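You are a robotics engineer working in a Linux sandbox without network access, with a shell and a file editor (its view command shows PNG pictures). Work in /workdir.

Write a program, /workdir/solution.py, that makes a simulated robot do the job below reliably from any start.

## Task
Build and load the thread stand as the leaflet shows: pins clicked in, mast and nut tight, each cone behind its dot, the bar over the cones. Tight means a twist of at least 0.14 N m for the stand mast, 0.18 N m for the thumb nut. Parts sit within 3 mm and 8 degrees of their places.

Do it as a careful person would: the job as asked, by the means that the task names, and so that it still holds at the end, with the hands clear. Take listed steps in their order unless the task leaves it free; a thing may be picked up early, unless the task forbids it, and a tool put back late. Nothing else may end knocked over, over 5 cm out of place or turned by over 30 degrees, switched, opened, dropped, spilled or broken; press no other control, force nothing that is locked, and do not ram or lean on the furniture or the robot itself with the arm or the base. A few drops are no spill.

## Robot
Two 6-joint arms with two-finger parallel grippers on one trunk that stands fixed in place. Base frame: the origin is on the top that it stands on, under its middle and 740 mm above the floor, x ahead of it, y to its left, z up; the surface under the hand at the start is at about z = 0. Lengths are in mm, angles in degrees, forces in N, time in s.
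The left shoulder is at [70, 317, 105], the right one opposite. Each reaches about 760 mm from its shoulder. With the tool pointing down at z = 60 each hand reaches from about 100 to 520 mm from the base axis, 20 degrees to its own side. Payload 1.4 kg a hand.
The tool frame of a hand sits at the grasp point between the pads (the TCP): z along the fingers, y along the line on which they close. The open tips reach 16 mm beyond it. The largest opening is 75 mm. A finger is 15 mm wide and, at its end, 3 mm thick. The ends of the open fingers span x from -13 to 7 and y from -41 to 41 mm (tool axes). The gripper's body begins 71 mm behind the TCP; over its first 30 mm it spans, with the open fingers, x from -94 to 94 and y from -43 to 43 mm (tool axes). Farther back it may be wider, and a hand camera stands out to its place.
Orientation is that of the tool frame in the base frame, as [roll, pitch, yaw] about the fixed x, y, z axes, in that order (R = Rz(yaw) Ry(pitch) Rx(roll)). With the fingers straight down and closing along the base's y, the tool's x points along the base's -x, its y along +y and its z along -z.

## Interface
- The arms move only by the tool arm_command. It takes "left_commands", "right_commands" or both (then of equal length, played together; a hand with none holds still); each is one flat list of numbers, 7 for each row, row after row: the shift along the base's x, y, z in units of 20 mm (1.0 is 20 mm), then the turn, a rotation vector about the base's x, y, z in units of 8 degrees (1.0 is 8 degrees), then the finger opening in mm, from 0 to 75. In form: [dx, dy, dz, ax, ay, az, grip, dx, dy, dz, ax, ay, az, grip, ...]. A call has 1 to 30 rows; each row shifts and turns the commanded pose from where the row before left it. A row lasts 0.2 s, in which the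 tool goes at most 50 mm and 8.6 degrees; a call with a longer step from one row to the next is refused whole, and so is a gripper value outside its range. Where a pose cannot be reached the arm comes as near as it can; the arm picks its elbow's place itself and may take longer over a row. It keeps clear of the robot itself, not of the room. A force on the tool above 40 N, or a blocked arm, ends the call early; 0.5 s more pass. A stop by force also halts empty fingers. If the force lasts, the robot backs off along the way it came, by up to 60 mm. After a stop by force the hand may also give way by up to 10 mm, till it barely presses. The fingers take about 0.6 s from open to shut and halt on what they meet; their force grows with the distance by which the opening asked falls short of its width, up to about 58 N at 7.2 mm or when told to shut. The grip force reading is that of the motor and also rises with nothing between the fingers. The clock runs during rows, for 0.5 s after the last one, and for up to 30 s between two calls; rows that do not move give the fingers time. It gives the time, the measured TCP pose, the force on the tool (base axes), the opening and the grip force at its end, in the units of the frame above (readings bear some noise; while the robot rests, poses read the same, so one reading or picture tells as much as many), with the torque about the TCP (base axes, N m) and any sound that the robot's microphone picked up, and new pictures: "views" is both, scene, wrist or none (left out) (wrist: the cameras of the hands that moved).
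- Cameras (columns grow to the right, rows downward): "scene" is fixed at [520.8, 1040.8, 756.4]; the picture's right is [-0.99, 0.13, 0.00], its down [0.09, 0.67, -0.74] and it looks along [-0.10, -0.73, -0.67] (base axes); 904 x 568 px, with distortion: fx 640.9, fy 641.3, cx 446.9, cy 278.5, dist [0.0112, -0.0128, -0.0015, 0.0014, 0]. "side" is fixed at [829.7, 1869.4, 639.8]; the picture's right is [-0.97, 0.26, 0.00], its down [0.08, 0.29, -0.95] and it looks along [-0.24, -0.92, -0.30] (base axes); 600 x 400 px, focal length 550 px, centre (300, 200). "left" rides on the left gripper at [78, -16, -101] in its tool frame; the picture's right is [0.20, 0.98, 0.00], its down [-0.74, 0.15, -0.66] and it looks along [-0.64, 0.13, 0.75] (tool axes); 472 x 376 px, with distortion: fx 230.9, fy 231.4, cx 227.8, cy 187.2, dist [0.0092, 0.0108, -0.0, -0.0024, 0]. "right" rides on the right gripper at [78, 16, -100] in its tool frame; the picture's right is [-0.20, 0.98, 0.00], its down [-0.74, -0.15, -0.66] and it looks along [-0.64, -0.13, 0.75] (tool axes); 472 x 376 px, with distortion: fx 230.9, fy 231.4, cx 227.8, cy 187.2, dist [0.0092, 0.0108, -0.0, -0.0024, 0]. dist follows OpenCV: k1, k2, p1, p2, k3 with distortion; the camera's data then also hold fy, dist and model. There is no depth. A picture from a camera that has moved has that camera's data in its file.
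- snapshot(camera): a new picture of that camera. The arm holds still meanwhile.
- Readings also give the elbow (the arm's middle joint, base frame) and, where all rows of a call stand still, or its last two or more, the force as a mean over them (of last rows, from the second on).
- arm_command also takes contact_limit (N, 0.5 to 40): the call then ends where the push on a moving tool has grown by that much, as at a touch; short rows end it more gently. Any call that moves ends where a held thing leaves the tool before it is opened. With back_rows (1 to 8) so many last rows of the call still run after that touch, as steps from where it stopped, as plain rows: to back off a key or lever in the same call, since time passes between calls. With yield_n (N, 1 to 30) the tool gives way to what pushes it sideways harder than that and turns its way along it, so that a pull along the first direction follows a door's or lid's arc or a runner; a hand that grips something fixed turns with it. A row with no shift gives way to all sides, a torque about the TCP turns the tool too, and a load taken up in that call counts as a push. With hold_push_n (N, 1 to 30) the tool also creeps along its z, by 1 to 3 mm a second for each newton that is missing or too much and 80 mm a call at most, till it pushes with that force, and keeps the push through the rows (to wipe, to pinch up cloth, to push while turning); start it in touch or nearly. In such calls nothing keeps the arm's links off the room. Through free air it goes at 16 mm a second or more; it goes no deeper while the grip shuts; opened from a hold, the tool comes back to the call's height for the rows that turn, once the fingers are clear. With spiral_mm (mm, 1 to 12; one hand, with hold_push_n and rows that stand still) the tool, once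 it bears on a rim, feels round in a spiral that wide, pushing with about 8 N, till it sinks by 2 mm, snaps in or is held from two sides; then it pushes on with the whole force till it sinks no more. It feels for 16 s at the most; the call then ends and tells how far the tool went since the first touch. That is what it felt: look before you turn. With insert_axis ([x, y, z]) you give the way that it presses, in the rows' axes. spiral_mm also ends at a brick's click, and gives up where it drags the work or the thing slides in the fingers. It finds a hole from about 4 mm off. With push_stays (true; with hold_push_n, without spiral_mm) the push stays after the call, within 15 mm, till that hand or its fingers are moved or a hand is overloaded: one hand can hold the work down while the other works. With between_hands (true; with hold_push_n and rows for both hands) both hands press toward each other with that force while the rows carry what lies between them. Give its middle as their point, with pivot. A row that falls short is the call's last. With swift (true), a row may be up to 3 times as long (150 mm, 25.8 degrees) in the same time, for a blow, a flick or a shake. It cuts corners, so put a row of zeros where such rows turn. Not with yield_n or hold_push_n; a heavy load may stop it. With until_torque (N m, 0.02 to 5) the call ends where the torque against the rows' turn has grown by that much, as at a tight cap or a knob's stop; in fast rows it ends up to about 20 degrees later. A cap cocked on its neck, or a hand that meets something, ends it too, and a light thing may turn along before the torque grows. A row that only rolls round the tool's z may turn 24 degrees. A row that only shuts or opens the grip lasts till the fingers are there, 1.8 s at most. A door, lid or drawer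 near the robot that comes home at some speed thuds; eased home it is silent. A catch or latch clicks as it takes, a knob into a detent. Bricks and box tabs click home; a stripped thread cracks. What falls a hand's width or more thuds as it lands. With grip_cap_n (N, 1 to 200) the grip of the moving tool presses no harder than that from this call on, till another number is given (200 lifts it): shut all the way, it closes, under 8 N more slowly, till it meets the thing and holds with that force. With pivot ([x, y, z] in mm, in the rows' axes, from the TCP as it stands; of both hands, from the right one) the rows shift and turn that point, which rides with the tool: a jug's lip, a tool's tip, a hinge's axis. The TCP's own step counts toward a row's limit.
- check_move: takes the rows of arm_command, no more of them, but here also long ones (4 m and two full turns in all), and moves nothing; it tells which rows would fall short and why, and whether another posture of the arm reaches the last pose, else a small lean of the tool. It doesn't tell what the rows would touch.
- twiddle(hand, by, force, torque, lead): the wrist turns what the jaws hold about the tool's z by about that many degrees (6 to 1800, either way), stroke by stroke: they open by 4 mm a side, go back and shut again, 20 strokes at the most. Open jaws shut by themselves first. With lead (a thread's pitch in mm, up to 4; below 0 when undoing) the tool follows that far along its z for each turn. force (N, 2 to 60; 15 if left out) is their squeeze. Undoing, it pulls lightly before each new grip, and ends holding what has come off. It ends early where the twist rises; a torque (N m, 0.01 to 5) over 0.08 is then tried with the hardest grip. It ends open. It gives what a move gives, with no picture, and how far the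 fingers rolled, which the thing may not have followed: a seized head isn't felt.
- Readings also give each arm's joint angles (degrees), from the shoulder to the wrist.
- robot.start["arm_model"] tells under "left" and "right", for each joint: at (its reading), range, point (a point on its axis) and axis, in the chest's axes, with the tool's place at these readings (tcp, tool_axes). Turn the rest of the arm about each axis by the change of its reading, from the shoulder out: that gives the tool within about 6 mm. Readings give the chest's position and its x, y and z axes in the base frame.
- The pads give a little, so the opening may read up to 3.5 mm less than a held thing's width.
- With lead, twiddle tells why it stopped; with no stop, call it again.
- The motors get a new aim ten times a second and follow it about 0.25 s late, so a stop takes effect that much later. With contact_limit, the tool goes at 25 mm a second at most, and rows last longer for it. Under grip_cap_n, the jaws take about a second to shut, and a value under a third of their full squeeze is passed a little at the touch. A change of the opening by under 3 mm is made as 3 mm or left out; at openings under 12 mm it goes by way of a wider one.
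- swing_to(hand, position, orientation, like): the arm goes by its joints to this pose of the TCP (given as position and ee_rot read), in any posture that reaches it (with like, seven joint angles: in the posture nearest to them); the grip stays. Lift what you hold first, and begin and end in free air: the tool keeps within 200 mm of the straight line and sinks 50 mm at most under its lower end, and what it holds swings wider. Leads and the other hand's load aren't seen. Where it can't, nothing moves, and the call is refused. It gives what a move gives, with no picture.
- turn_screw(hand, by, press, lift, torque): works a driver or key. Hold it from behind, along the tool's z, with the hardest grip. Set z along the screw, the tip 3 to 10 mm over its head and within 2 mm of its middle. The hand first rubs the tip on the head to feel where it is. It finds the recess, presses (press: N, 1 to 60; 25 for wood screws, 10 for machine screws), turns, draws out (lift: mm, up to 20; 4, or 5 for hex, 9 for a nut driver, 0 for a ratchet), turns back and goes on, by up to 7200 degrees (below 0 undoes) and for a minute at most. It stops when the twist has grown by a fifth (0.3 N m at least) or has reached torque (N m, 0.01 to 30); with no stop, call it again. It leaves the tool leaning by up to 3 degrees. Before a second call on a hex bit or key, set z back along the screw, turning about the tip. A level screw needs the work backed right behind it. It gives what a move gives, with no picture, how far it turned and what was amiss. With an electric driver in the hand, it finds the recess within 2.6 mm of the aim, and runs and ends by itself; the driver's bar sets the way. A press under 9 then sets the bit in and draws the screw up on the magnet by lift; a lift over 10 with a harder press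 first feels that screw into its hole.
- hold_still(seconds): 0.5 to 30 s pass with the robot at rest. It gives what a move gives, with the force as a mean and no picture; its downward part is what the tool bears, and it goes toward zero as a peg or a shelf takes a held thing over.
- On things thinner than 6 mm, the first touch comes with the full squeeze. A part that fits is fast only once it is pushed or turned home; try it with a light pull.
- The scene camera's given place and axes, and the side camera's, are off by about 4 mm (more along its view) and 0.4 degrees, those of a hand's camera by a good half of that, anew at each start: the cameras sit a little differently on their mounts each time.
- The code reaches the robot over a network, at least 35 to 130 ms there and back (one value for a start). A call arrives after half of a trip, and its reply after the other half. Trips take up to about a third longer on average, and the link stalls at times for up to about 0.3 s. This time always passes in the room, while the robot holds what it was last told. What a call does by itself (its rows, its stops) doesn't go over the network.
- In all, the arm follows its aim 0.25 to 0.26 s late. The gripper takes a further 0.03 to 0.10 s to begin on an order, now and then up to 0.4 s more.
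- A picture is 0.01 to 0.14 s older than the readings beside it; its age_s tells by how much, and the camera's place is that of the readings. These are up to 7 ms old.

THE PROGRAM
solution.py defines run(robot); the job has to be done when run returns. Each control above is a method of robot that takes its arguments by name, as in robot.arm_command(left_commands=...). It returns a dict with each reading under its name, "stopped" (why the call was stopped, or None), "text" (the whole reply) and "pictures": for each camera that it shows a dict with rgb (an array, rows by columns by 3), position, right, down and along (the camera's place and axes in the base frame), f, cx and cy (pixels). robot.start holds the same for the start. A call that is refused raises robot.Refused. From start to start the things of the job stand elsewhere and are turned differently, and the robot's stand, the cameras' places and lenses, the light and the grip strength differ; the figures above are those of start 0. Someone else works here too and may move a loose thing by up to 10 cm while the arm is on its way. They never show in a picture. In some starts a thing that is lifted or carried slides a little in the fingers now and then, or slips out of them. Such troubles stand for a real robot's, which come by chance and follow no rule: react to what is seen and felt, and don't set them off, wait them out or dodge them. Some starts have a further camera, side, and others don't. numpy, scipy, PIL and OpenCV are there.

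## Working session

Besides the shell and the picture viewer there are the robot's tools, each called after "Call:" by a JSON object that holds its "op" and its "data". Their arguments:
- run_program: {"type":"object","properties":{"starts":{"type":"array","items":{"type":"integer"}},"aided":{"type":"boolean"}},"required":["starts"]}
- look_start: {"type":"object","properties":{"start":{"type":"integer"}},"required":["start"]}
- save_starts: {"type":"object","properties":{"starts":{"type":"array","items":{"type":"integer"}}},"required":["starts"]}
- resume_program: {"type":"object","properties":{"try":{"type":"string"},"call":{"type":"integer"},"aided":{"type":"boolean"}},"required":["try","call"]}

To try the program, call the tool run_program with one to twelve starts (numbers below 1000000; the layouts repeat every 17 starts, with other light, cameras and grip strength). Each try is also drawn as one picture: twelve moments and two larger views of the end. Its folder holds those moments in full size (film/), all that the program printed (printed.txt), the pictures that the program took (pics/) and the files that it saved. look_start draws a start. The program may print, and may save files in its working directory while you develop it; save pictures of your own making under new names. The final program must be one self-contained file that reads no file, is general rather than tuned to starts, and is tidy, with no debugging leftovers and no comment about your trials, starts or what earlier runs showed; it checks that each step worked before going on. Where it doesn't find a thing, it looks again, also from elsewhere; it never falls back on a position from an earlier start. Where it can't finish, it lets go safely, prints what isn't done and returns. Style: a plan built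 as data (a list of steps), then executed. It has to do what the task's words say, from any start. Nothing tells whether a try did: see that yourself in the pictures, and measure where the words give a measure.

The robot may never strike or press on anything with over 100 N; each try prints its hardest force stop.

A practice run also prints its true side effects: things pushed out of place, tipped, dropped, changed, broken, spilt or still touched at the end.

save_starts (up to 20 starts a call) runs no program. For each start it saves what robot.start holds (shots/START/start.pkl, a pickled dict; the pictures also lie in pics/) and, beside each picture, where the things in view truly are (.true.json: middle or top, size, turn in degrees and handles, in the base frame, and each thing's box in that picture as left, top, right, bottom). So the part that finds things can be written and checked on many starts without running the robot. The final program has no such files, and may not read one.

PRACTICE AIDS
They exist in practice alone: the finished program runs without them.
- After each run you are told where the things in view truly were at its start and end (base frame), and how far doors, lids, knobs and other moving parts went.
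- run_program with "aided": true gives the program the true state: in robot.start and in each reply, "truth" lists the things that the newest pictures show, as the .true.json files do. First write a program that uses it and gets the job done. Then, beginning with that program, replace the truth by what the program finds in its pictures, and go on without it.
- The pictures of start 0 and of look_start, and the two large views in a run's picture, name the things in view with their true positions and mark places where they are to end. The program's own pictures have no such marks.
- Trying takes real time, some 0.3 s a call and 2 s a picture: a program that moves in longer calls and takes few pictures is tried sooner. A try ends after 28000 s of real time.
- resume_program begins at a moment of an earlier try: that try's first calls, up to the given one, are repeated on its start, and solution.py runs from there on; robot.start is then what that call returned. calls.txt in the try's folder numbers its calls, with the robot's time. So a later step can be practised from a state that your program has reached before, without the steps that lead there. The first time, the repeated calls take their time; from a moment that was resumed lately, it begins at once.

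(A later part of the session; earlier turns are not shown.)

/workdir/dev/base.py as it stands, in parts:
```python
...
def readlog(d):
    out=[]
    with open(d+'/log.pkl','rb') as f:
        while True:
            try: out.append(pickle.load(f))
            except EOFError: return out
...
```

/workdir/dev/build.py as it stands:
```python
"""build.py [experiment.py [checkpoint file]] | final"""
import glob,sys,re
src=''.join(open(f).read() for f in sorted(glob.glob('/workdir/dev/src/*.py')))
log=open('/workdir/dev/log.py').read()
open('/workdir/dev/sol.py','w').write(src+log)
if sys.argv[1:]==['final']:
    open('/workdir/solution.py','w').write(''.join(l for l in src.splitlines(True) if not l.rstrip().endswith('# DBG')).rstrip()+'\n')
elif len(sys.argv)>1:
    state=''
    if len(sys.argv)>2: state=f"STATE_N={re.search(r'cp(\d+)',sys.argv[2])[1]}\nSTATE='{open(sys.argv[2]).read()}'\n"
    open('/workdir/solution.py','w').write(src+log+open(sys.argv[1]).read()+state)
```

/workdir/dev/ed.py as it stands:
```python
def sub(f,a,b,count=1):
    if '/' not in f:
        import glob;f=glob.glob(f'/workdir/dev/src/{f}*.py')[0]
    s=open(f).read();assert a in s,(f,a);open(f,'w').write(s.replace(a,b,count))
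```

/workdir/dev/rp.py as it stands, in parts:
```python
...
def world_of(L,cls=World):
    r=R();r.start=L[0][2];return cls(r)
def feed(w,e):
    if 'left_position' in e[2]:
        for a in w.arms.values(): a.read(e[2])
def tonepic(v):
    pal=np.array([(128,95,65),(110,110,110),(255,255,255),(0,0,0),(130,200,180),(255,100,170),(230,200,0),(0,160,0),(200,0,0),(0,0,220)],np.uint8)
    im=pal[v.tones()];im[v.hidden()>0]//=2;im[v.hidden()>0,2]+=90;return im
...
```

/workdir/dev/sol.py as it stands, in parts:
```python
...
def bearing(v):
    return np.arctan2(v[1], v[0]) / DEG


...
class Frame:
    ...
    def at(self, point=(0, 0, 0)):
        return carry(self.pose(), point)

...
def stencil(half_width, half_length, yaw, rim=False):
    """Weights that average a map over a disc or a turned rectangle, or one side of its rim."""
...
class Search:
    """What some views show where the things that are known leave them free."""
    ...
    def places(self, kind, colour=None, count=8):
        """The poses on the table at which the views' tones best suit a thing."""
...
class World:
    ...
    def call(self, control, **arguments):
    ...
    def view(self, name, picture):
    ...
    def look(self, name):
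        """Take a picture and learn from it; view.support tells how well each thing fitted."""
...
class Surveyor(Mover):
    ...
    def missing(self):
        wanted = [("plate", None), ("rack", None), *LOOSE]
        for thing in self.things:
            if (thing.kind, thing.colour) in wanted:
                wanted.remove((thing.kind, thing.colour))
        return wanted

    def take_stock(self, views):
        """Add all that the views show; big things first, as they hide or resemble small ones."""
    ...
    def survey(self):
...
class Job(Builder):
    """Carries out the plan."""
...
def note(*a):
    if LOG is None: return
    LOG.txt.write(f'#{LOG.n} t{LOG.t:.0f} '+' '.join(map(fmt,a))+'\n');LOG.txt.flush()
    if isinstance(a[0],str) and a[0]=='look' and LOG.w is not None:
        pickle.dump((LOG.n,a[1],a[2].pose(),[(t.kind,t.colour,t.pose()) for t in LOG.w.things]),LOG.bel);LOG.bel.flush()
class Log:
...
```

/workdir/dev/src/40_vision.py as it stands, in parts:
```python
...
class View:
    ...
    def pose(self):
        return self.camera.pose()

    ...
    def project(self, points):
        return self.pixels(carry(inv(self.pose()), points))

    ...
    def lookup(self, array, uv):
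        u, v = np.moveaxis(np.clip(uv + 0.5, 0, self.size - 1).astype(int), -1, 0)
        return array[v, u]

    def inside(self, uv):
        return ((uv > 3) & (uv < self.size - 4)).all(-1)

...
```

View /workdir/tmp/m.png

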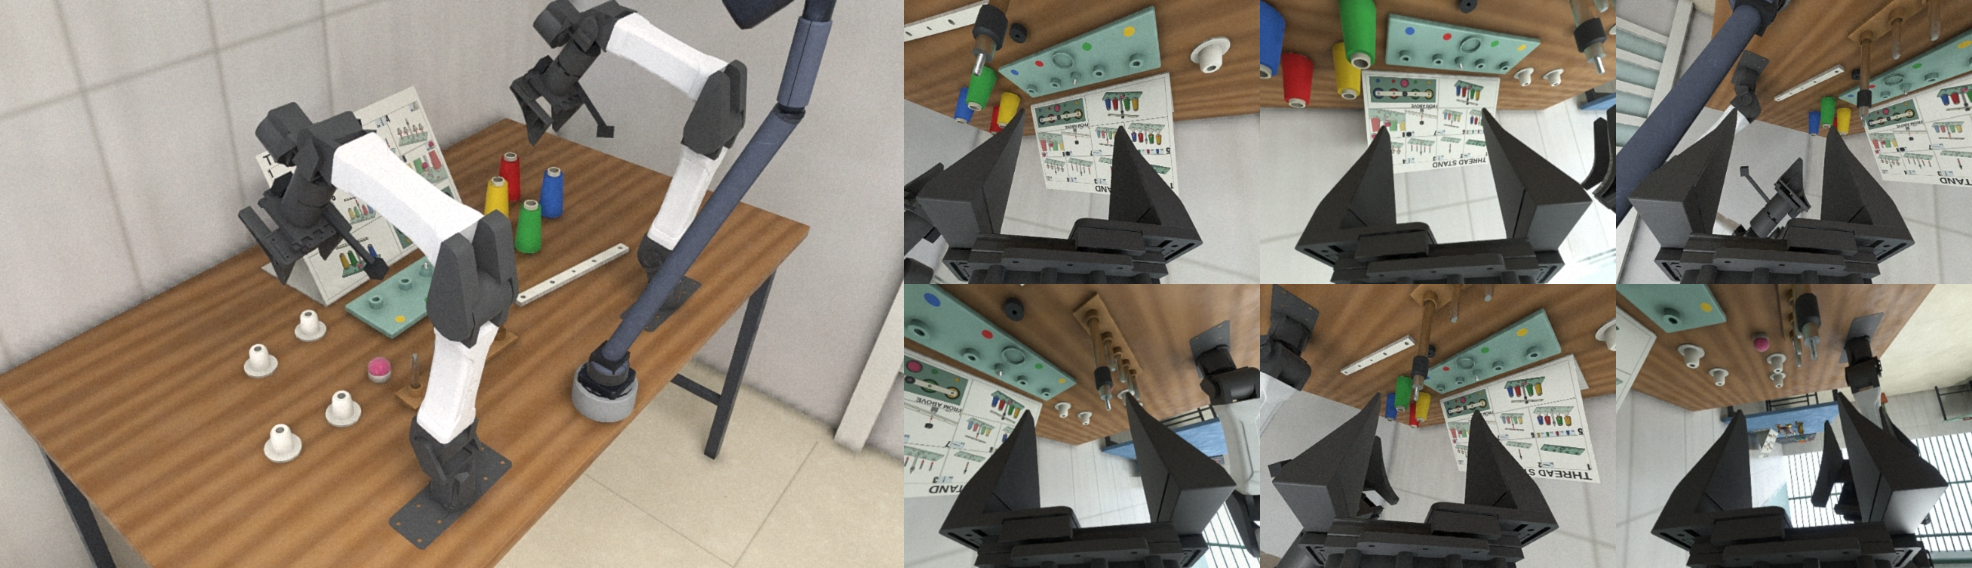

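```bash
cd /workdir; cat > tmp/e30.py <<'E'
import traceback
def run(robot):
    r=Log(robot);w=r.w=Job(r)
    try:
        w.survey()
    except Exception as e:
        note('FAIL',traceback.format_exc());print('FAIL',repr(e))
    for t in w.things: note('THING',t.name,t.at(),bearing(t.pose()[:3,0]))
    note('DOTS',w.dots); w.look('scene')
E
python3 dev/build.py tmp/e30.py
```

```text
(no output)
```

Call:
{"op": "run_program", "data": {"starts": [105]}}

```text
start 105: the program ran to its end; ended at 85 s after 33 calls; force stops 0; side effects: none; picture: runs/035_start105/film.png
truly, at the start (base frame, mm): cone holder middle [305.0, 410.0, 20.0], turned 8.0 degrees; overlock cone middle [466.0, -304.0, 54.0], turned -100.0 degrees; cone holder middle [290.0, 301.0, 20.0], turned 11.0 degrees; overlock cone middle [357.0, -273.0, 54.0], turned -92.0 degrees; cone holder middle [477.0, 321.0, 20.0], turned -105.0 degrees; overlock cone middle [515.0, -409.0, 54.0], turned -90.0 degrees; cone holder middle [486.0, 204.0, 20.0], turned 158.0 degrees; overlock cone middle [403.0, -417.0, 54.0], turned 41.0 degrees; guide bar middle [231.0, -255.0, 5.0], turned -100.0 degrees; pin cushion middle [310.0, 201.0, 17.0], turned 125.0 degrees; spool pin middle [230.0, 197.0, 51.0], turned -93.0 degrees; spool pin middle [227.0, 150.0, 51.0], turned -93.0 degrees; spool pin middle [224.0, 102.0, 51.0], turned -93.0 degrees; spool pin middle [221.0, 54.0, 51.0], turned -93.0 degrees; stand mast middle [218.0, -2.0, 103.0], turned -93.0 degrees; thumb nut middle [305.0, -99.0, 9.0], turned -102.0 degrees
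truly, at the end (base frame, mm): cone holder middle [305.0, 410.0, 20.0], turned 8.0 degrees; overlock cone middle [466.0, -304.0, 54.0], turned -100.0 degrees; cone holder middle [290.0, 301.0, 20.0], turned 11.0 degrees; overlock cone middle [357.0, -273.0, 54.0], turned -92.0 degrees; cone holder middle [477.0, 321.0, 20.0], turned -105.0 degrees; overlock cone middle [515.0, -409.0, 54.0], turned -90.0 degrees; cone holder middle [486.0, 204.0, 20.0], turned 158.0 degrees; overlock cone middle [403.0, -417.0, 54.0], turned 41.0 degrees; guide bar middle [231.0, -255.0, 5.0], turned -100.0 degrees; pin cushion middle [310.0, 201.0, 17.0], turned 125.0 degrees; spool pin middle [230.0, 197.0, 51.0], turned -93.0 degrees; spool pin middle [227.0, 150.0, 51.0], turned -93.0 degrees; spool pin middle [224.0, 102.0, 51.0], turned -93.0 degrees; spool pin middle [221.0, 54.0, 51.0], turned -93.0 degrees; stand mast middle [218.0, -2.0, 103.0], turned -93.0 degrees; thumb nut middle [305.0, -99.0, 9.0], turned -102.0 degrees
FAIL Trouble("could not find: ['bar']")
```

```bash
cd /workdir; cut -c1-210 runs/035_start105/notes.txt | grep -v '^ '; sed -n 120,290p dev/src/40_vision.py
```

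```text
#3 t5 look scene 
#5 t12 look left pla364/0.9 lea135/1.0 mas60/0.7 con21/1.0 con48/1.0 con36/0.9
#7 t16 look right pla351/0.9 lea108/0.8 mas61/0.9 pin17/1.0 con45/1.0 con53/1.0 con52/1.0 con27/1.0 nut20/0.9
#9 t21 look left pla225/0.9 lea64/1.0 rac84/0.8 mas78/0.9 pin31/0.9 pin29/0.9 con29/0.9 con30/1.0 con39/0.8 nut21/1.0
#11 t26 look right pla338/0.9 lea50/1.0 rac156/0.9 mas88/0.9 pin32/0.8 pin31/0.8 nut30/0.9
#13 t31 look left pla329/0.9 lea111/1.0 rac47/0.9 mas88/0.9 pin34/0.8 pin20/0.8 con38/0.8 con45/1.0 con33/0.7 con36/0.8 nut19/1.0
#15 t35 look right pla89/1.0 lea35/1.0 rac64/0.9 mas61/0.8 pin23/1.0 pin26/1.0 pin25/1.0 cus33/0.9 hol35/0.9
#17 t39 look left pla317/0.9 lea73/1.0 rac89/0.8 mas79/0.9 pin34/0.9 pin33/0.8 con35/0.9 con34/0.7 nut26/1.0
#19 t44 look left pla331/0.9 lea112/1.0 mas78/0.8 con46/1.0 con48/1.0 con27/0.8 con38/0.8
#21 t50 look right pla13/0.8 lea81/0.6 con53/0.9 con62/1.0 con31/1.0
#23 t54 look left pla122/1.0 lea75/1.0 con51/1.0 con56/1.0 con36/0.9 con40/1.0
#26 t65 look right pla210/0.9 lea59/1.0 rac184/0.8 mas80/0.9 pin29/0.9 pin29/0.8 pin27/0.9 pin27/0.9 cus25/0.8 nut23/1.0 hol36/0.8
#28 t69 look right pla140/0.9 lea52/1.0 rac170/0.8 mas80/0.9 pin31/0.9 pin29/0.9 pin27/1.0 pin27/0.8 cus29/1.0 hol34/0.9
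#30 t75 look left pla83/1.0 lea42/1.0 con51/1.0 con57/1.0 con37/1.0 con22/1.0
#32 t83 look left hol20/1.0 hol44/0.9
#32 t83 FAIL Traceback (most recent call last):
<run_path>.Trouble: could not find: ['bar']

#32 t83 THING plate [421.74 -49.53 -0.00] 0.15
#32 t83 THING easel [652.04 -65.27 0.00] 1.90
#32 t83 THING leaflet [597.03 -67.04 135.82] 1.97
#32 t83 THING rack [225.61 97.72 -0.02] -3.21
#32 t83 THING mast [219.98 -2.31 9.99] -3.21
#32 t83 THING pin [223.23 53.75 9.95] -3.21
#32 t83 THING pin [225.80 101.60 9.97] -3.21
#32 t83 THING pin [228.45 149.50 9.97] -3.21
#32 t83 THING pin [231.09 197.44 9.97] -3.20
#32 t83 THING yellow cone [468.78 -304.01 0.02] -0.07
#32 t83 THING green cone [359.02 -273.20 0.02] -0.07
#32 t83 THING red cone [518.06 -409.23 0.00] -0.07
#32 t83 THING blue cone [405.56 -417.07 -0.01] -0.07
#32 t83 THING cushion [311.43 201.06 -0.00] -0.07
#32 t83 THING nut [307.06 -98.53 -0.02] 0.05
#32 t83 THING holder [306.08 410.13 0.01] -0.02
#32 t83 THING holder [486.95 204.45 0.01] 0.03
#32 t83 THING holder [478.29 320.88 -0.00] 0.04
#32 t83 THING holder [291.45 301.25 -0.00] 0.02
#32 t83 DOTS ('yellow', 'green', 'red', 'blue')
#33 t83 look scene pla158/0.9 lea94/1.0 rac48/0.7 pin32/0.8 con48/0.8 con45/1.0 con41/1.0 con47/1.0 cus39/0.8 hol48/1.0 hol45/1.0 hol44/0.9 hol45/1.0

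def strength(difference, contrast):
    """How well colour steps from outside to inside an edge agree with its tone."""
    signed = (difference * contrast).sum(-1)
    return np.where(contrast.any(-1), signed, norm(difference) * 0.8)


class Edges:
    """The outline points of a group of things that a view shows."""

    def __init__(self, view, group, others):
        self.view, self.group = view, group
        eye = view.pose()[:3, 3]
        rows, owner = [], []
        for k, thing in enumerate(group):
            T = thing.pose()
            local_eye = carry(inv(T), eye)
            found = thing.outline(local_eye, 4 * max(norm(local_eye), 110) / view.focal[0])
            if thing.shape:
                near = found[:, :3] + 1.2 * unit(found[:, 6:9])
                far = near + 60 * unit(near - local_eye)
                found = found[(found[:, 12] == 0) | ~thing.shape.blocks(near, far)
                              | ~found[:, 9:12].any(1)]
            points = carry(T, found[:, :3])
            uv = view.project(points)
            keep = view.inside(uv) & ((points - eye) @ view.pose()[:3, 2] > 20)
            if thing.shape:
                keep &= (view.lookup(view.covered, uv) == 0) & ~view.behind_robot(points)
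            rows.append(np.c_[found, points, found[:, 3:6] @ T[:3, :3].T,
                              found[:, 6:9] @ T[:3, :3].T][keep])
            owner += [k] * keep.sum()
        rows, owner = np.vstack(rows), np.array(owner, int)
        for thing in others:
            if len(rows):
                to_local = inv(thing.pose())
                free = ~thing.shape.blocks(carry(to_local, rows[:, 13:16]), carry(to_local, eye))
                rows, owner = rows[free], owner[free]
        self.local, self.contrast, self.owner = rows[:, :3], rows[:, 9:12], owner
        self.on_rim = rows[:, 12] == 0
        points = rows[:, 13:16]
        self.contrast[(self.contrast > 0).all(1) & (norm(points - eye) < HAND_SHADOW)] = 0
        uv = view.project(points)
        self.normal = unit(view.project(points + 0.1 * rows[:, 16:19]) - uv)[:, ::-1] * [1, -1]
        outward = view.project(points + 0.1 * rows[:, 19:22]) - uv
        self.normal *= np.where((outward * self.normal).sum(1) < 0, -1, 1)[:, None]

    def __len__(self):
        return len(self.owner)

    def points(self):
        poses = np.array([thing.pose() for thing in self.group])[self.owner]
        return np.einsum("nij,nj->ni", poses[:, :3, :3], self.local) + poses[:, :3, 3]

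    def slopes(self):
        """How each point's pixel moves with each error of the belief."""
        view, points = self.view, self.points()
        T = view.pose()
        local = carry(inv(T), points)
        by_point = (T[:3, :2].T - (local[:, :2] / local[:, 2:])[:, :, None] * T[:3, 2]) \
            * (view.focal / local[:, 2:])[:, :, None]
        by_twist = np.concatenate([by_point, np.cross(points[:, None], by_point)], 2)
        own = view.camera.twists()
        out = np.zeros((len(self), 2, own.shape[1]))
        for k, thing in enumerate(self.group):
            out[self.owner == k] = by_twist[self.owner == k] @ (thing.twists() - own)
        return out

    def agreement(self, uv, width, pick=slice(None)):
        """The share of the points that lie on a fitting colour step, for trial sets of pixels."""
        step = width * self.normal[pick]
        difference = (self.view.lookup(self.view.image, uv - step)
                      - self.view.lookup(self.view.image, uv + step))
        return np.clip(strength(difference, self.contrast[pick]) / 45, -0.3, 1).mean(-1)

    def search(self, reach):
        """The picture's edge next to each point: its pixel, its offset and a weight."""
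        uv = self.view.project(self.points())
        s = np.arange(-reach - 1, reach + 1.01, 0.5)
        line = (uv[:, None] + s[:, None] * self.normal[:, None]).astype(np.float32)
        colours = cv2.remap(self.view.image, line, None, cv2.INTER_CUBIC,
                            borderMode=cv2.BORDER_REPLICATE)
        g = strength(colours[:, :-2] - colours[:, 2:], self.contrast[:, None])
        peak = (g[:, 1:-1] >= g[:, 2:]) & (g[:, 1:-1] > g[:, :-2]) & (g[:, 1:-1] > 2.5)
        merit = peak * np.sqrt(g[:, 1:-1].clip(0)) * np.exp(-(s[2:-2] / reach) ** 2)
        best, row = merit.argmax(1), np.arange(len(uv))
        a, b, c = (g[row, best + k] for k in range(3))
        offset = s[best + 2] + np.clip(0.25 * (a - c) / np.minimum(a - 2 * b + c, -1e-6), -0.3, 0.3)
        weight = np.clip(b / 12, 0, 1) * (merit.max(1) > 0)
        return uv + offset[:, None] * self.normal, offset, weight

    def support(self):
        """For each thing of the group: its number of points, and the share that lie on edges. The
        sides of a slab would fit anywhere along it, so its holes have to fit as well."""
        if not len(self):
            return [(0, 0.0)] * len(self.group)
        _, offset, weight = self.search(2)
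        good = (np.abs(offset) < 1.1) & (weight > 0.3)
        out = []
        for k, thing in enumerate(self.group):
            own, holes = good[self.owner == k], good[(self.owner == k) & self.on_rim]
            share = own.sum() / max(len(own), 1)
            if len(holes) >= 20 and thing.shape and thing.shape.slabs:
                share = min(share, holes.mean() * 1.5)
            out.append((len(own), share))
        return out


def overall(support):
    """The number of points and the share of them on edges, over several things."""
    count = sum(n for n, _ in support)
    return count, sum(n * share for n, share in support) / max(count, 1)


def rough_fit(edges, cov, limit):
    """Try the errors that move the outline most on a grid; returns the best, and the grid's step."""
    pick = slice(None, None, max(1, len(edges) // 200))
    slopes = edges.slopes()[pick]
    values, vectors = np.linalg.eigh(cov)
    root = vectors * np.sqrt(values.clip(0))
    across = np.einsum("nk,nkj->nj", edges.normal[pick], slopes) @ root
    values, vectors = np.linalg.eigh(across.T @ across / len(across))
    sizes, modes = np.sqrt(values[:-5:-1].clip(1e-9)), root @ vectors[:, :-5:-1]
    reach, step = np.minimum(3 * sizes, limit), 1.2
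    while np.prod(2 * (reach / step).astype(int) + 1) > 4000:
        step *= 1.15
    grid = np.array(list(itertools.product(*(np.arange(-n, n + 1) for n in
                                             (reach / step).astype(int))))) * step / sizes
    uv = edges.view.project(edges.points()[pick]) + np.einsum("nkj,hj->hnk", slopes @ modes, grid)
    merit = edges.agreement(uv, 0.6 + 0.8 * step, pick) - 0.008 * (grid ** 2).sum(1)
    return modes @ grid[merit.argmax()], step


def fit(belief, view, group, others, needed=0.5, leeway=1000.0):
    """Update the belief from the group's outline in a view, if enough of it lies on edges.
    The outline is sought within leeway mm. Returns each thing's number of visible outline points and
    the share of them on edges."""
    edges = Edges(view, group, others)
    if len(edges) < 15:
        return [(0, 0.0)] * len(group)
    saved, cov = belief.save(), belief.cov
    total, step = np.zeros(len(cov)), np.inf
    limit = leeway * view.focal[0] / np.median(norm(edges.points() - view.pose()[:3, 3]))
    for _ in range(3):
        if step > 2 and len(edges) >= 15:
            change, step = rough_fit(edges, cov, min(limit, 2.5 * step))
            belief.nudge(change)
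            total += change
            edges = Edges(view, group, others)
    for k, reach in enumerate((5, 4, 3, 2.5, 2, 1.5)):
        if len(edges) < 15:
            belief.restore(saved)
            return [(0, 0.0)] * len(group)
        target, _, weight = edges.search(reach)
        H = np.einsum("nk,nkj->nj", edges.normal, edges.slopes())
        miss = ((target - view.project(edges.points())) * edges.normal).sum(1)
        change = np.zeros(len(cov))
        for _ in range(3):
            weighted = H.T * weight / (1 + ((miss - H @ change) / (0.3 * reach)) ** 2)
            gain = cov @ np.linalg.inv(np.eye(len(cov)) + weighted @ H @ cov)
            change = gain @ (weighted @ (miss + H @ total)) - total
        belief.nudge(change)
        total += change
        if k in (1, 3):
            edges = Edges(view, group, others)
    support = edges.support()
    if overall(support)[1] < needed:
        belief.restore(saved)
    else:
        belief.cov = (gain + gain.T) / 2
    return support
```

```bash
cd /workdir; cat > tmp/t91.py <<'E'
import sys; sys.path.insert(0,'dev')
from rp import *
d=sys.argv[1];L=readlog(d);w=world_of(L);ims=[]
for e in L[1:]:
    feed(w,e)
    if e[0]=='snapshot' and e[3] in (3,5,13,15):
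        c=e[1]['camera'];v=w.view(c,e[2]['pictures'][c]);print(e[3],c,w.gains[c])
        for nm,p in dict(bar=(228,-275,10),hol=(486,204+20,4),hol2=(290,301+20,4),plate=(400,30,16)).items():
            uv=v.project(np.array([p],float))
            if v.inside(uv)[0]:
                col=v.lookup(v.image,uv)[0];l=np.log(col+8);print('  ',nm,col.round(),(l[0]-l[1]).round(2),(l[2]-l[1]).round(2))
        ims.append(cv2.resize(np.vstack([v.image.clip(0,255).astype(np.uint8),tonepic(v)]),(int(v.size[0]*376/v.size[1]),752)))
cv2.imwrite('tmp/m.png',np.hstack(ims)[:,:,::-1])
E
OMP_NUM_THREADS=1 python3 tmp/t91.py runs/035_start105
```

```text
3 scene [0.95 0.97 1.  ]
   bar [165. 161. 155.] 0.02 -0.03
   hol [195. 195. 188.] -0.0 -0.04
   hol2 [205. 204. 198.] 0.01 -0.03
   plate [130. 164. 158.] -0.21 -0.03
5 left [1.19 1.17 1.18]
   bar [253. 247. 237.] 0.02 -0.04
   hol [154. 113.  79.] 0.29 -0.33
   plate [153. 188. 177.] -0.2 -0.06
13 left [1.19 1.17 1.19]
   bar [206. 199. 191.] 0.03 -0.04
   plate [128. 160. 151.] -0.21 -0.06
15 right [1.16 1.1  1.05]
   hol [98. 79. 58.] 0.2 -0.27
   hol2 [100.  80.  60.] 0.21 -0.27
```

View /workdir/tmp/m.png

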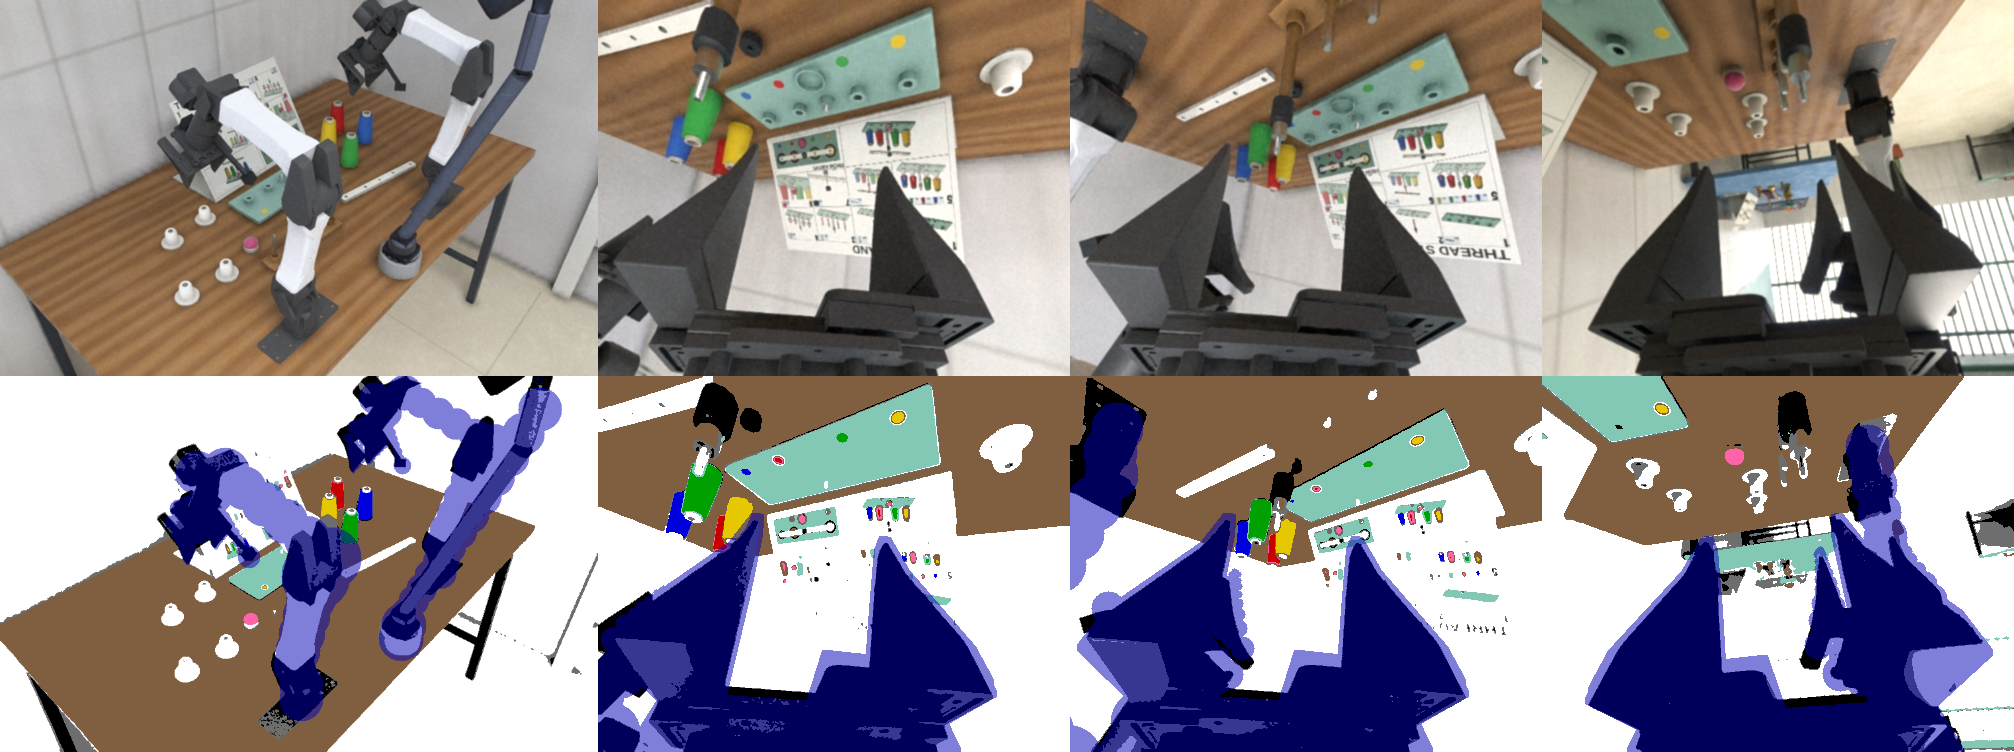

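```bash
cd /workdir; cat > tmp/t92.py <<'E'
import sys; sys.path.insert(0,'dev')
from rp import *
import sol
d=sys.argv[1];L=readlog(d)
class Rb:
    start=L[0][2];Refused=KeyError;k=0
    def __getattr__(s,n):
        def f(**k):
            Rb.k+=1;return L[Rb.k][2]
        return f
w=Job(Rb())
views=[w.view("scene",L[0][2]["pictures"]["scene"])]
for a in w.arms.values(): w.call('x')
views.append(w.look('scene'))
old=Job.trial
def trial(s,views,group,*a):
    p=group[0].at();r=old(s,views,group,*a);print('  trial',group[0].name,p.round(),'->',group[0].at().round(),r[0],round(r[1],2));return r
Job.trial=trial
w.take_stock(views);print(w.missing())
for kind in('holder','bar'):
    print(kind,[tuple(T[:2,3].astype(int).tolist()) for T in Search(views,w.things).places(kind,count=30)])
E
OMP_NUM_THREADS=1 python3 tmp/t92.py runs/035_start105
```

```text
  trial plate [444. -64.   0.] -> [427. -47.   0.] 397 0.9
  trial plate [444. -64.   0.] -> [444. -64.   0.] 386 0.22
  trial plate [444. -32.   0.] -> [428. -46.   0.] 393 0.9
  trial plate [444. -32.   0.] -> [444. -32.   0.] 410 0.24
  trial leaflet [ 622. -101.  136.] -> [599. -66. 137.] 221 0.99
  trial leaflet [ 623. -161.  136.] -> [ 605. -133.  136.] 210 0.49
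  trial leaflet [622. -41. 136.] -> [602. -60. 137.] 210 0.99
  trial rack [227.  96.   0.] -> [228.  98.  -0.] 350 0.79
  trial holder [ 540. -760.    0.] -> [ 540. -760.    0.] 72 0.08
  trial holder [ 576. -760.    0.] -> [ 576. -760.    0.] 70 0.07
  trial holder [  64. -756.    0.] -> [  64. -756.    0.] 78 0.04
  trial holder [  16. -760.    0.] -> [  16. -760.    0.] 80 0.05
  trial holder [ 508. -752.    0.] -> [ 508. -752.    0.] 62 0.03
  trial yellow cone [ 472. -304.    0.] -> [ 472. -305.   -0.] 81 0.88
  trial green cone [ 324. -236.    0.] -> [ 350. -257.    0.] 95 0.52
  trial green cone [ 348. -260.    0.] -> [ 362. -273.   -0.] 98 0.96
  trial red cone [ 512. -408.    0.] -> [ 521. -411.    0.] 55 0.98
  trial blue cone [ 396. -408.    0.] -> [ 407. -417.    0.] 94 1.0
  trial bar [ 448. -760.    0.] -> [ 448. -760.    0.] 169 0.0
  trial bar [ 416. -756.    0.] -> [ 416. -756.    0.] 166 0.07
  trial bar [ 476. -748.    0.] -> [ 476. -748.    0.] 189 0.03
  trial bar [ 504. -760.    0.] -> [ 504. -760.    0.] 182 0.08
  trial bar [ 384. -760.    0.] -> [ 384. -760.    0.] 141 0.02
  trial nut [ 624. -756.    0.] -> [ 635. -770.    0.] 52 0.38
  trial nut [ 52. 220.   0.] -> [ 52. 220.   0.] 52 0.0
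  trial nut [ 780. -644.    0.] -> [ 780. -644.    0.] 56 0.3
  trial nut [452. 668.   0.] -> [452. 668.   0.] 58 0.17
  trial nut [  36. -368.    0.] -> [  36. -368.    0.] 30 0.23
  trial cushion [316. 200.   0.] -> [312. 201.  -0.] 66 0.8
  trial cushion [764. 288.   0.] -> [764. 288.   0.] 64 0.31
  trial cushion [764. 368.   0.] -> [764. 368.   0.] 66 0.29
  trial cushion [ 588. -716.    0.] -> [ 588. -716.    0.] 53 0.09
  trial cushion [ 772. -596.    0.] -> [ 772. -596.    0.] 54 0.2
[('holder', None), ('holder', None), ('holder', None), ('holder', None), ('bar', None), ('nut', None)]
holder [(540, -760), (576, -760), (64, -756), (16, -760), (508, -752), (308, -760), (312, 408), (444, -756), (344, -760), (296, 300), (388, -756), (484, 320), (768, -760), (608, -756), (496, 204), (640, -760), (36, -736), (564, -732), (276, -760), (528, -728), (472, -740), (416, -744), (4, -732), (364, -736), (332, -732), (696, -756), (768, -728), (76, -728), (296, -732), (628, -732)]
bar [(448, -760), (416, -756), (476, -748), (504, -760), (384, -760), (532, -748), (568, -760), (632, -752), (600, -760), (356, -748), (664, -752), (328, -760), (-16, -760), (696, -752), (12, -748), (300, -748), (856, -684), (268, -760), (872, -756), (864, -652), (144, -756), (180, -752), (728, -756), (792, -760), (220, -752), (244, -264), (796, -656), (848, -720), (824, -756), (872, 368)]
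```

```bash
cd /workdir; ls shots | wc -l; ls shots/3 shots/3/pics | tr '\n' ' '; cp dev/sol.py tmp/sol_old.py; python3 - <<'E'
import sys; sys.path.insert(0,'dev')
from ed import sub
sub('45','''def stencil(half_width, half_length, yaw, rim=False):
    """Weights that average a map over a disc or a turned rectangle, or one side of its rim."""''','''def averaged(layer, half_width, half_length, yaw, rim=False):
    """A map's means over a disc or a turned rectangle round each cell, or one side of its rim."""''')
sub('45','''    return weights.astype(np.float32) / weights.sum()
''','''    return cv2.filter2D(layer, -1, weights / weights.sum(), borderType=cv2.BORDER_REPLICATE)
''')
sub('45','''            inner = np.mean([cv2.filter2D(layer, -1, stencil(*cut[1:], yaw))
                             for layer, cut in zip(layers, cuts)], 0)
            sides = [cv2.filter2D(ground, -1, stencil(*rim[1:], yaw + turn, True))
''','''            inner = np.mean([averaged(layer, *cut[1:], yaw) for layer, cut in zip(layers, cuts)], 0)
            sides = [averaged(ground, *rim[1:], yaw + turn, True)
''')
sub('50','poses[:5])','poses)')
E
python3 dev/build.py; time OMP_NUM_THREADS=1 python3 tmp/t92.py runs/035_start105 | grep -e holder -e bar -e '^\[' | cut -c1-150; python3 -c "
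import json;print(json.load(open('shots/3/pics/000_scene.true.json')).__repr__()[:500])"
```

```text
37
shots/3: pics start.pkl  shots/3/pics: 000_left.json 000_left.png 000_left.true.json 000_right.json 000_right.png 000_right.true.json 000_scene.json 000_scene.png 000_scene.true.json 000_side.json 000_side.png 000_side.true.json   trial holder [312. 408.   0.] -> [308. 410.  -0.] 96 0.94
  trial holder [296. 300.   0.] -> [293. 302.  -0.] 90 0.97
  trial holder [484. 320.   0.] -> [480. 322.  -0.] 88 0.9
  trial holder [ 576. -760.    0.] -> [ 576. -760.    0.] 70 0.07
  trial holder [ 540. -760.    0.] -> [ 540. -760.    0.] 72 0.07
  trial holder [496. 204.   0.] -> [489. 205.  -0.] 83 0.94
  trial bar [ 500. -744.    0.] -> [ 500. -744.    0.] 190 0.04
  trial bar [ 536. -756.    0.] -> [ 536. -756.    0.] 200 0.06
  trial bar [ 452. -744.    0.] -> [ 452. -744.    0.] 179 0.02
  trial bar [ 568. -756.    0.] -> [ 568. -756.    0.] 195 0.02
  trial bar [ 644. -748.    0.] -> [ 644. -748.    0.] 164 0.11
  trial bar [ 416. -744.    0.] -> [ 416. -744.    0.] 169 0.01
  trial bar [ 596. -744.    0.] -> [ 596. -744.    0.] 197 0.06
  trial bar [ 384. -744.    0.] -> [ 384. -744.    0.] 151 0.0
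[('bar', None), ('nut', None)]
holder [(576, -760), (540, -760), (640, -760), (512, -748), (608, -760), (764, -760), (560, -732), (444, -760), (388, -760), (528, -720), (496, -720),
bar [(500, -744), (536, -756), (452, -744), (568, -756), (644, -748), (416, -744), (608, -756), (384, -744), (780, -756), (784, -724), (792, -676), (3
{'time_s': 0.0, 'things': [{'name': 'cone holder', 'centre': [305.0, 410.0, 20.0], 'size': [56.0, 53.0, 40.0], 'yaw': 8.0, 'tilt': 0, 'foot_top_z': [0.0, 40.0], 'box': [309, 396, 336, 424]}, {'name': 'overlock cone', 'centre': [466.0, -304.0, 54.0], 'size': [56.0, 56.0, 108.0], 'yaw': -100.0, 'tilt': 0, 'foot_top_z': [0.0, 108.0], 'box': [480, 206, 500, 243]}, {'name': 'cone holder', 'centre': [290.0, 301.0, 20.0], 'size': [56.0, 53.0, 40.0], 'yaw': 11.0, 'tilt': 0, 'foot_top_z': [0.0, 40.0], 'b
real	0m6.005s
user	0m5.923s
sys	0m0.084s
```

Call:
{"op": "save_starts", "data": {"starts": [200,201,202,203,204,205,206,207,208,209,210,211,212,213,214,215,216,217,218,219]}}

```text
shots/200: start.pkl, pics/000_scene.true.json, pics/000_right.true.json, pics/000_left.true.json, pics/000_side.true.json
shots/201: start.pkl, pics/000_scene.true.json, pics/000_right.true.json, pics/000_left.true.json, pics/000_side.true.json
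shots/202: start.pkl, pics/000_scene.true.json, pics/000_right.true.json, pics/000_left.true.json, pics/000_side.true.json
shots/203: start.pkl, pics/000_scene.true.json, pics/000_right.true.json, pics/000_left.true.json, pics/000_side.true.json
shots/204: start.pkl, pics/000_scene.true.json, pics/000_right.true.json, pics/000_left.true.json, pics/000_side.true.json
shots/205: start.pkl, pics/000_scene.true.json, pics/000_right.true.json, pics/000_left.true.json, pics/000_side.true.json
shots/206: start.pkl, pics/000_scene.true.json, pics/000_right.true.json, pics/000_left.true.json, pics/000_side.true.json
shots/207: start.pkl, pics/000_scene.true.json, pics/000_right.true.json, pics/000_left.true.json, pics/000_side.true.json
shots/208: start.pkl, pics/000_scene.true.json, pics/000_right.true.json, pics/000_left.true.json, pics/000_side.true.json
shots/209: start.pkl, pics/000_scene.true.json, pics/000_right.true.json, pics/000_left.true.json, pics/000_side.true.json
shots/210: start.pkl, pics/000_scene.true.json, pics/000_right.true.json, pics/000_left.true.json, pics/000_side.true.json
shots/211: start.pkl, pics/000_scene.true.json, pics/000_right.true.json, pics/000_left.true.json, pics/000_side.true.json
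shots/212: start.pkl, pics/000_scene.true.json, pics/000_right.true.json, pics/000_left.true.json, pics/000_side.true.json
shots/213: start.pkl, pics/000_scene.true.json, pics/000_right.true.json, pics/000_left.true.json, pics/000_side.true.json
shots/214: start.pkl, pics/000_scene.true.json, pics/000_right.true.json, pics/000_left.true.json, pics/000_side.true.json
shots/215: start.pkl, pics/000_scene.true.json, pics/000_right.true.json, pics/000_left.true.json, pics/000_side.true.json
shots/216: start.pkl, pics/000_scene.true.json, pics/000_right.true.json, pics/000_left.true.json, pics/000_side.true.json
shots/217: start.pkl, pics/000_scene.true.json, pics/000_right.true.json, pics/000_left.true.json, pics/000_side.true.json
shots/218: start.pkl, pics/000_scene.true.json, pics/000_right.true.json, pics/000_left.true.json, pics/000_side.true.json
shots/219: start.pkl, pics/000_scene.true.json, pics/000_right.true.json, pics/000_left.true.json, pics/000_side.true.json
```

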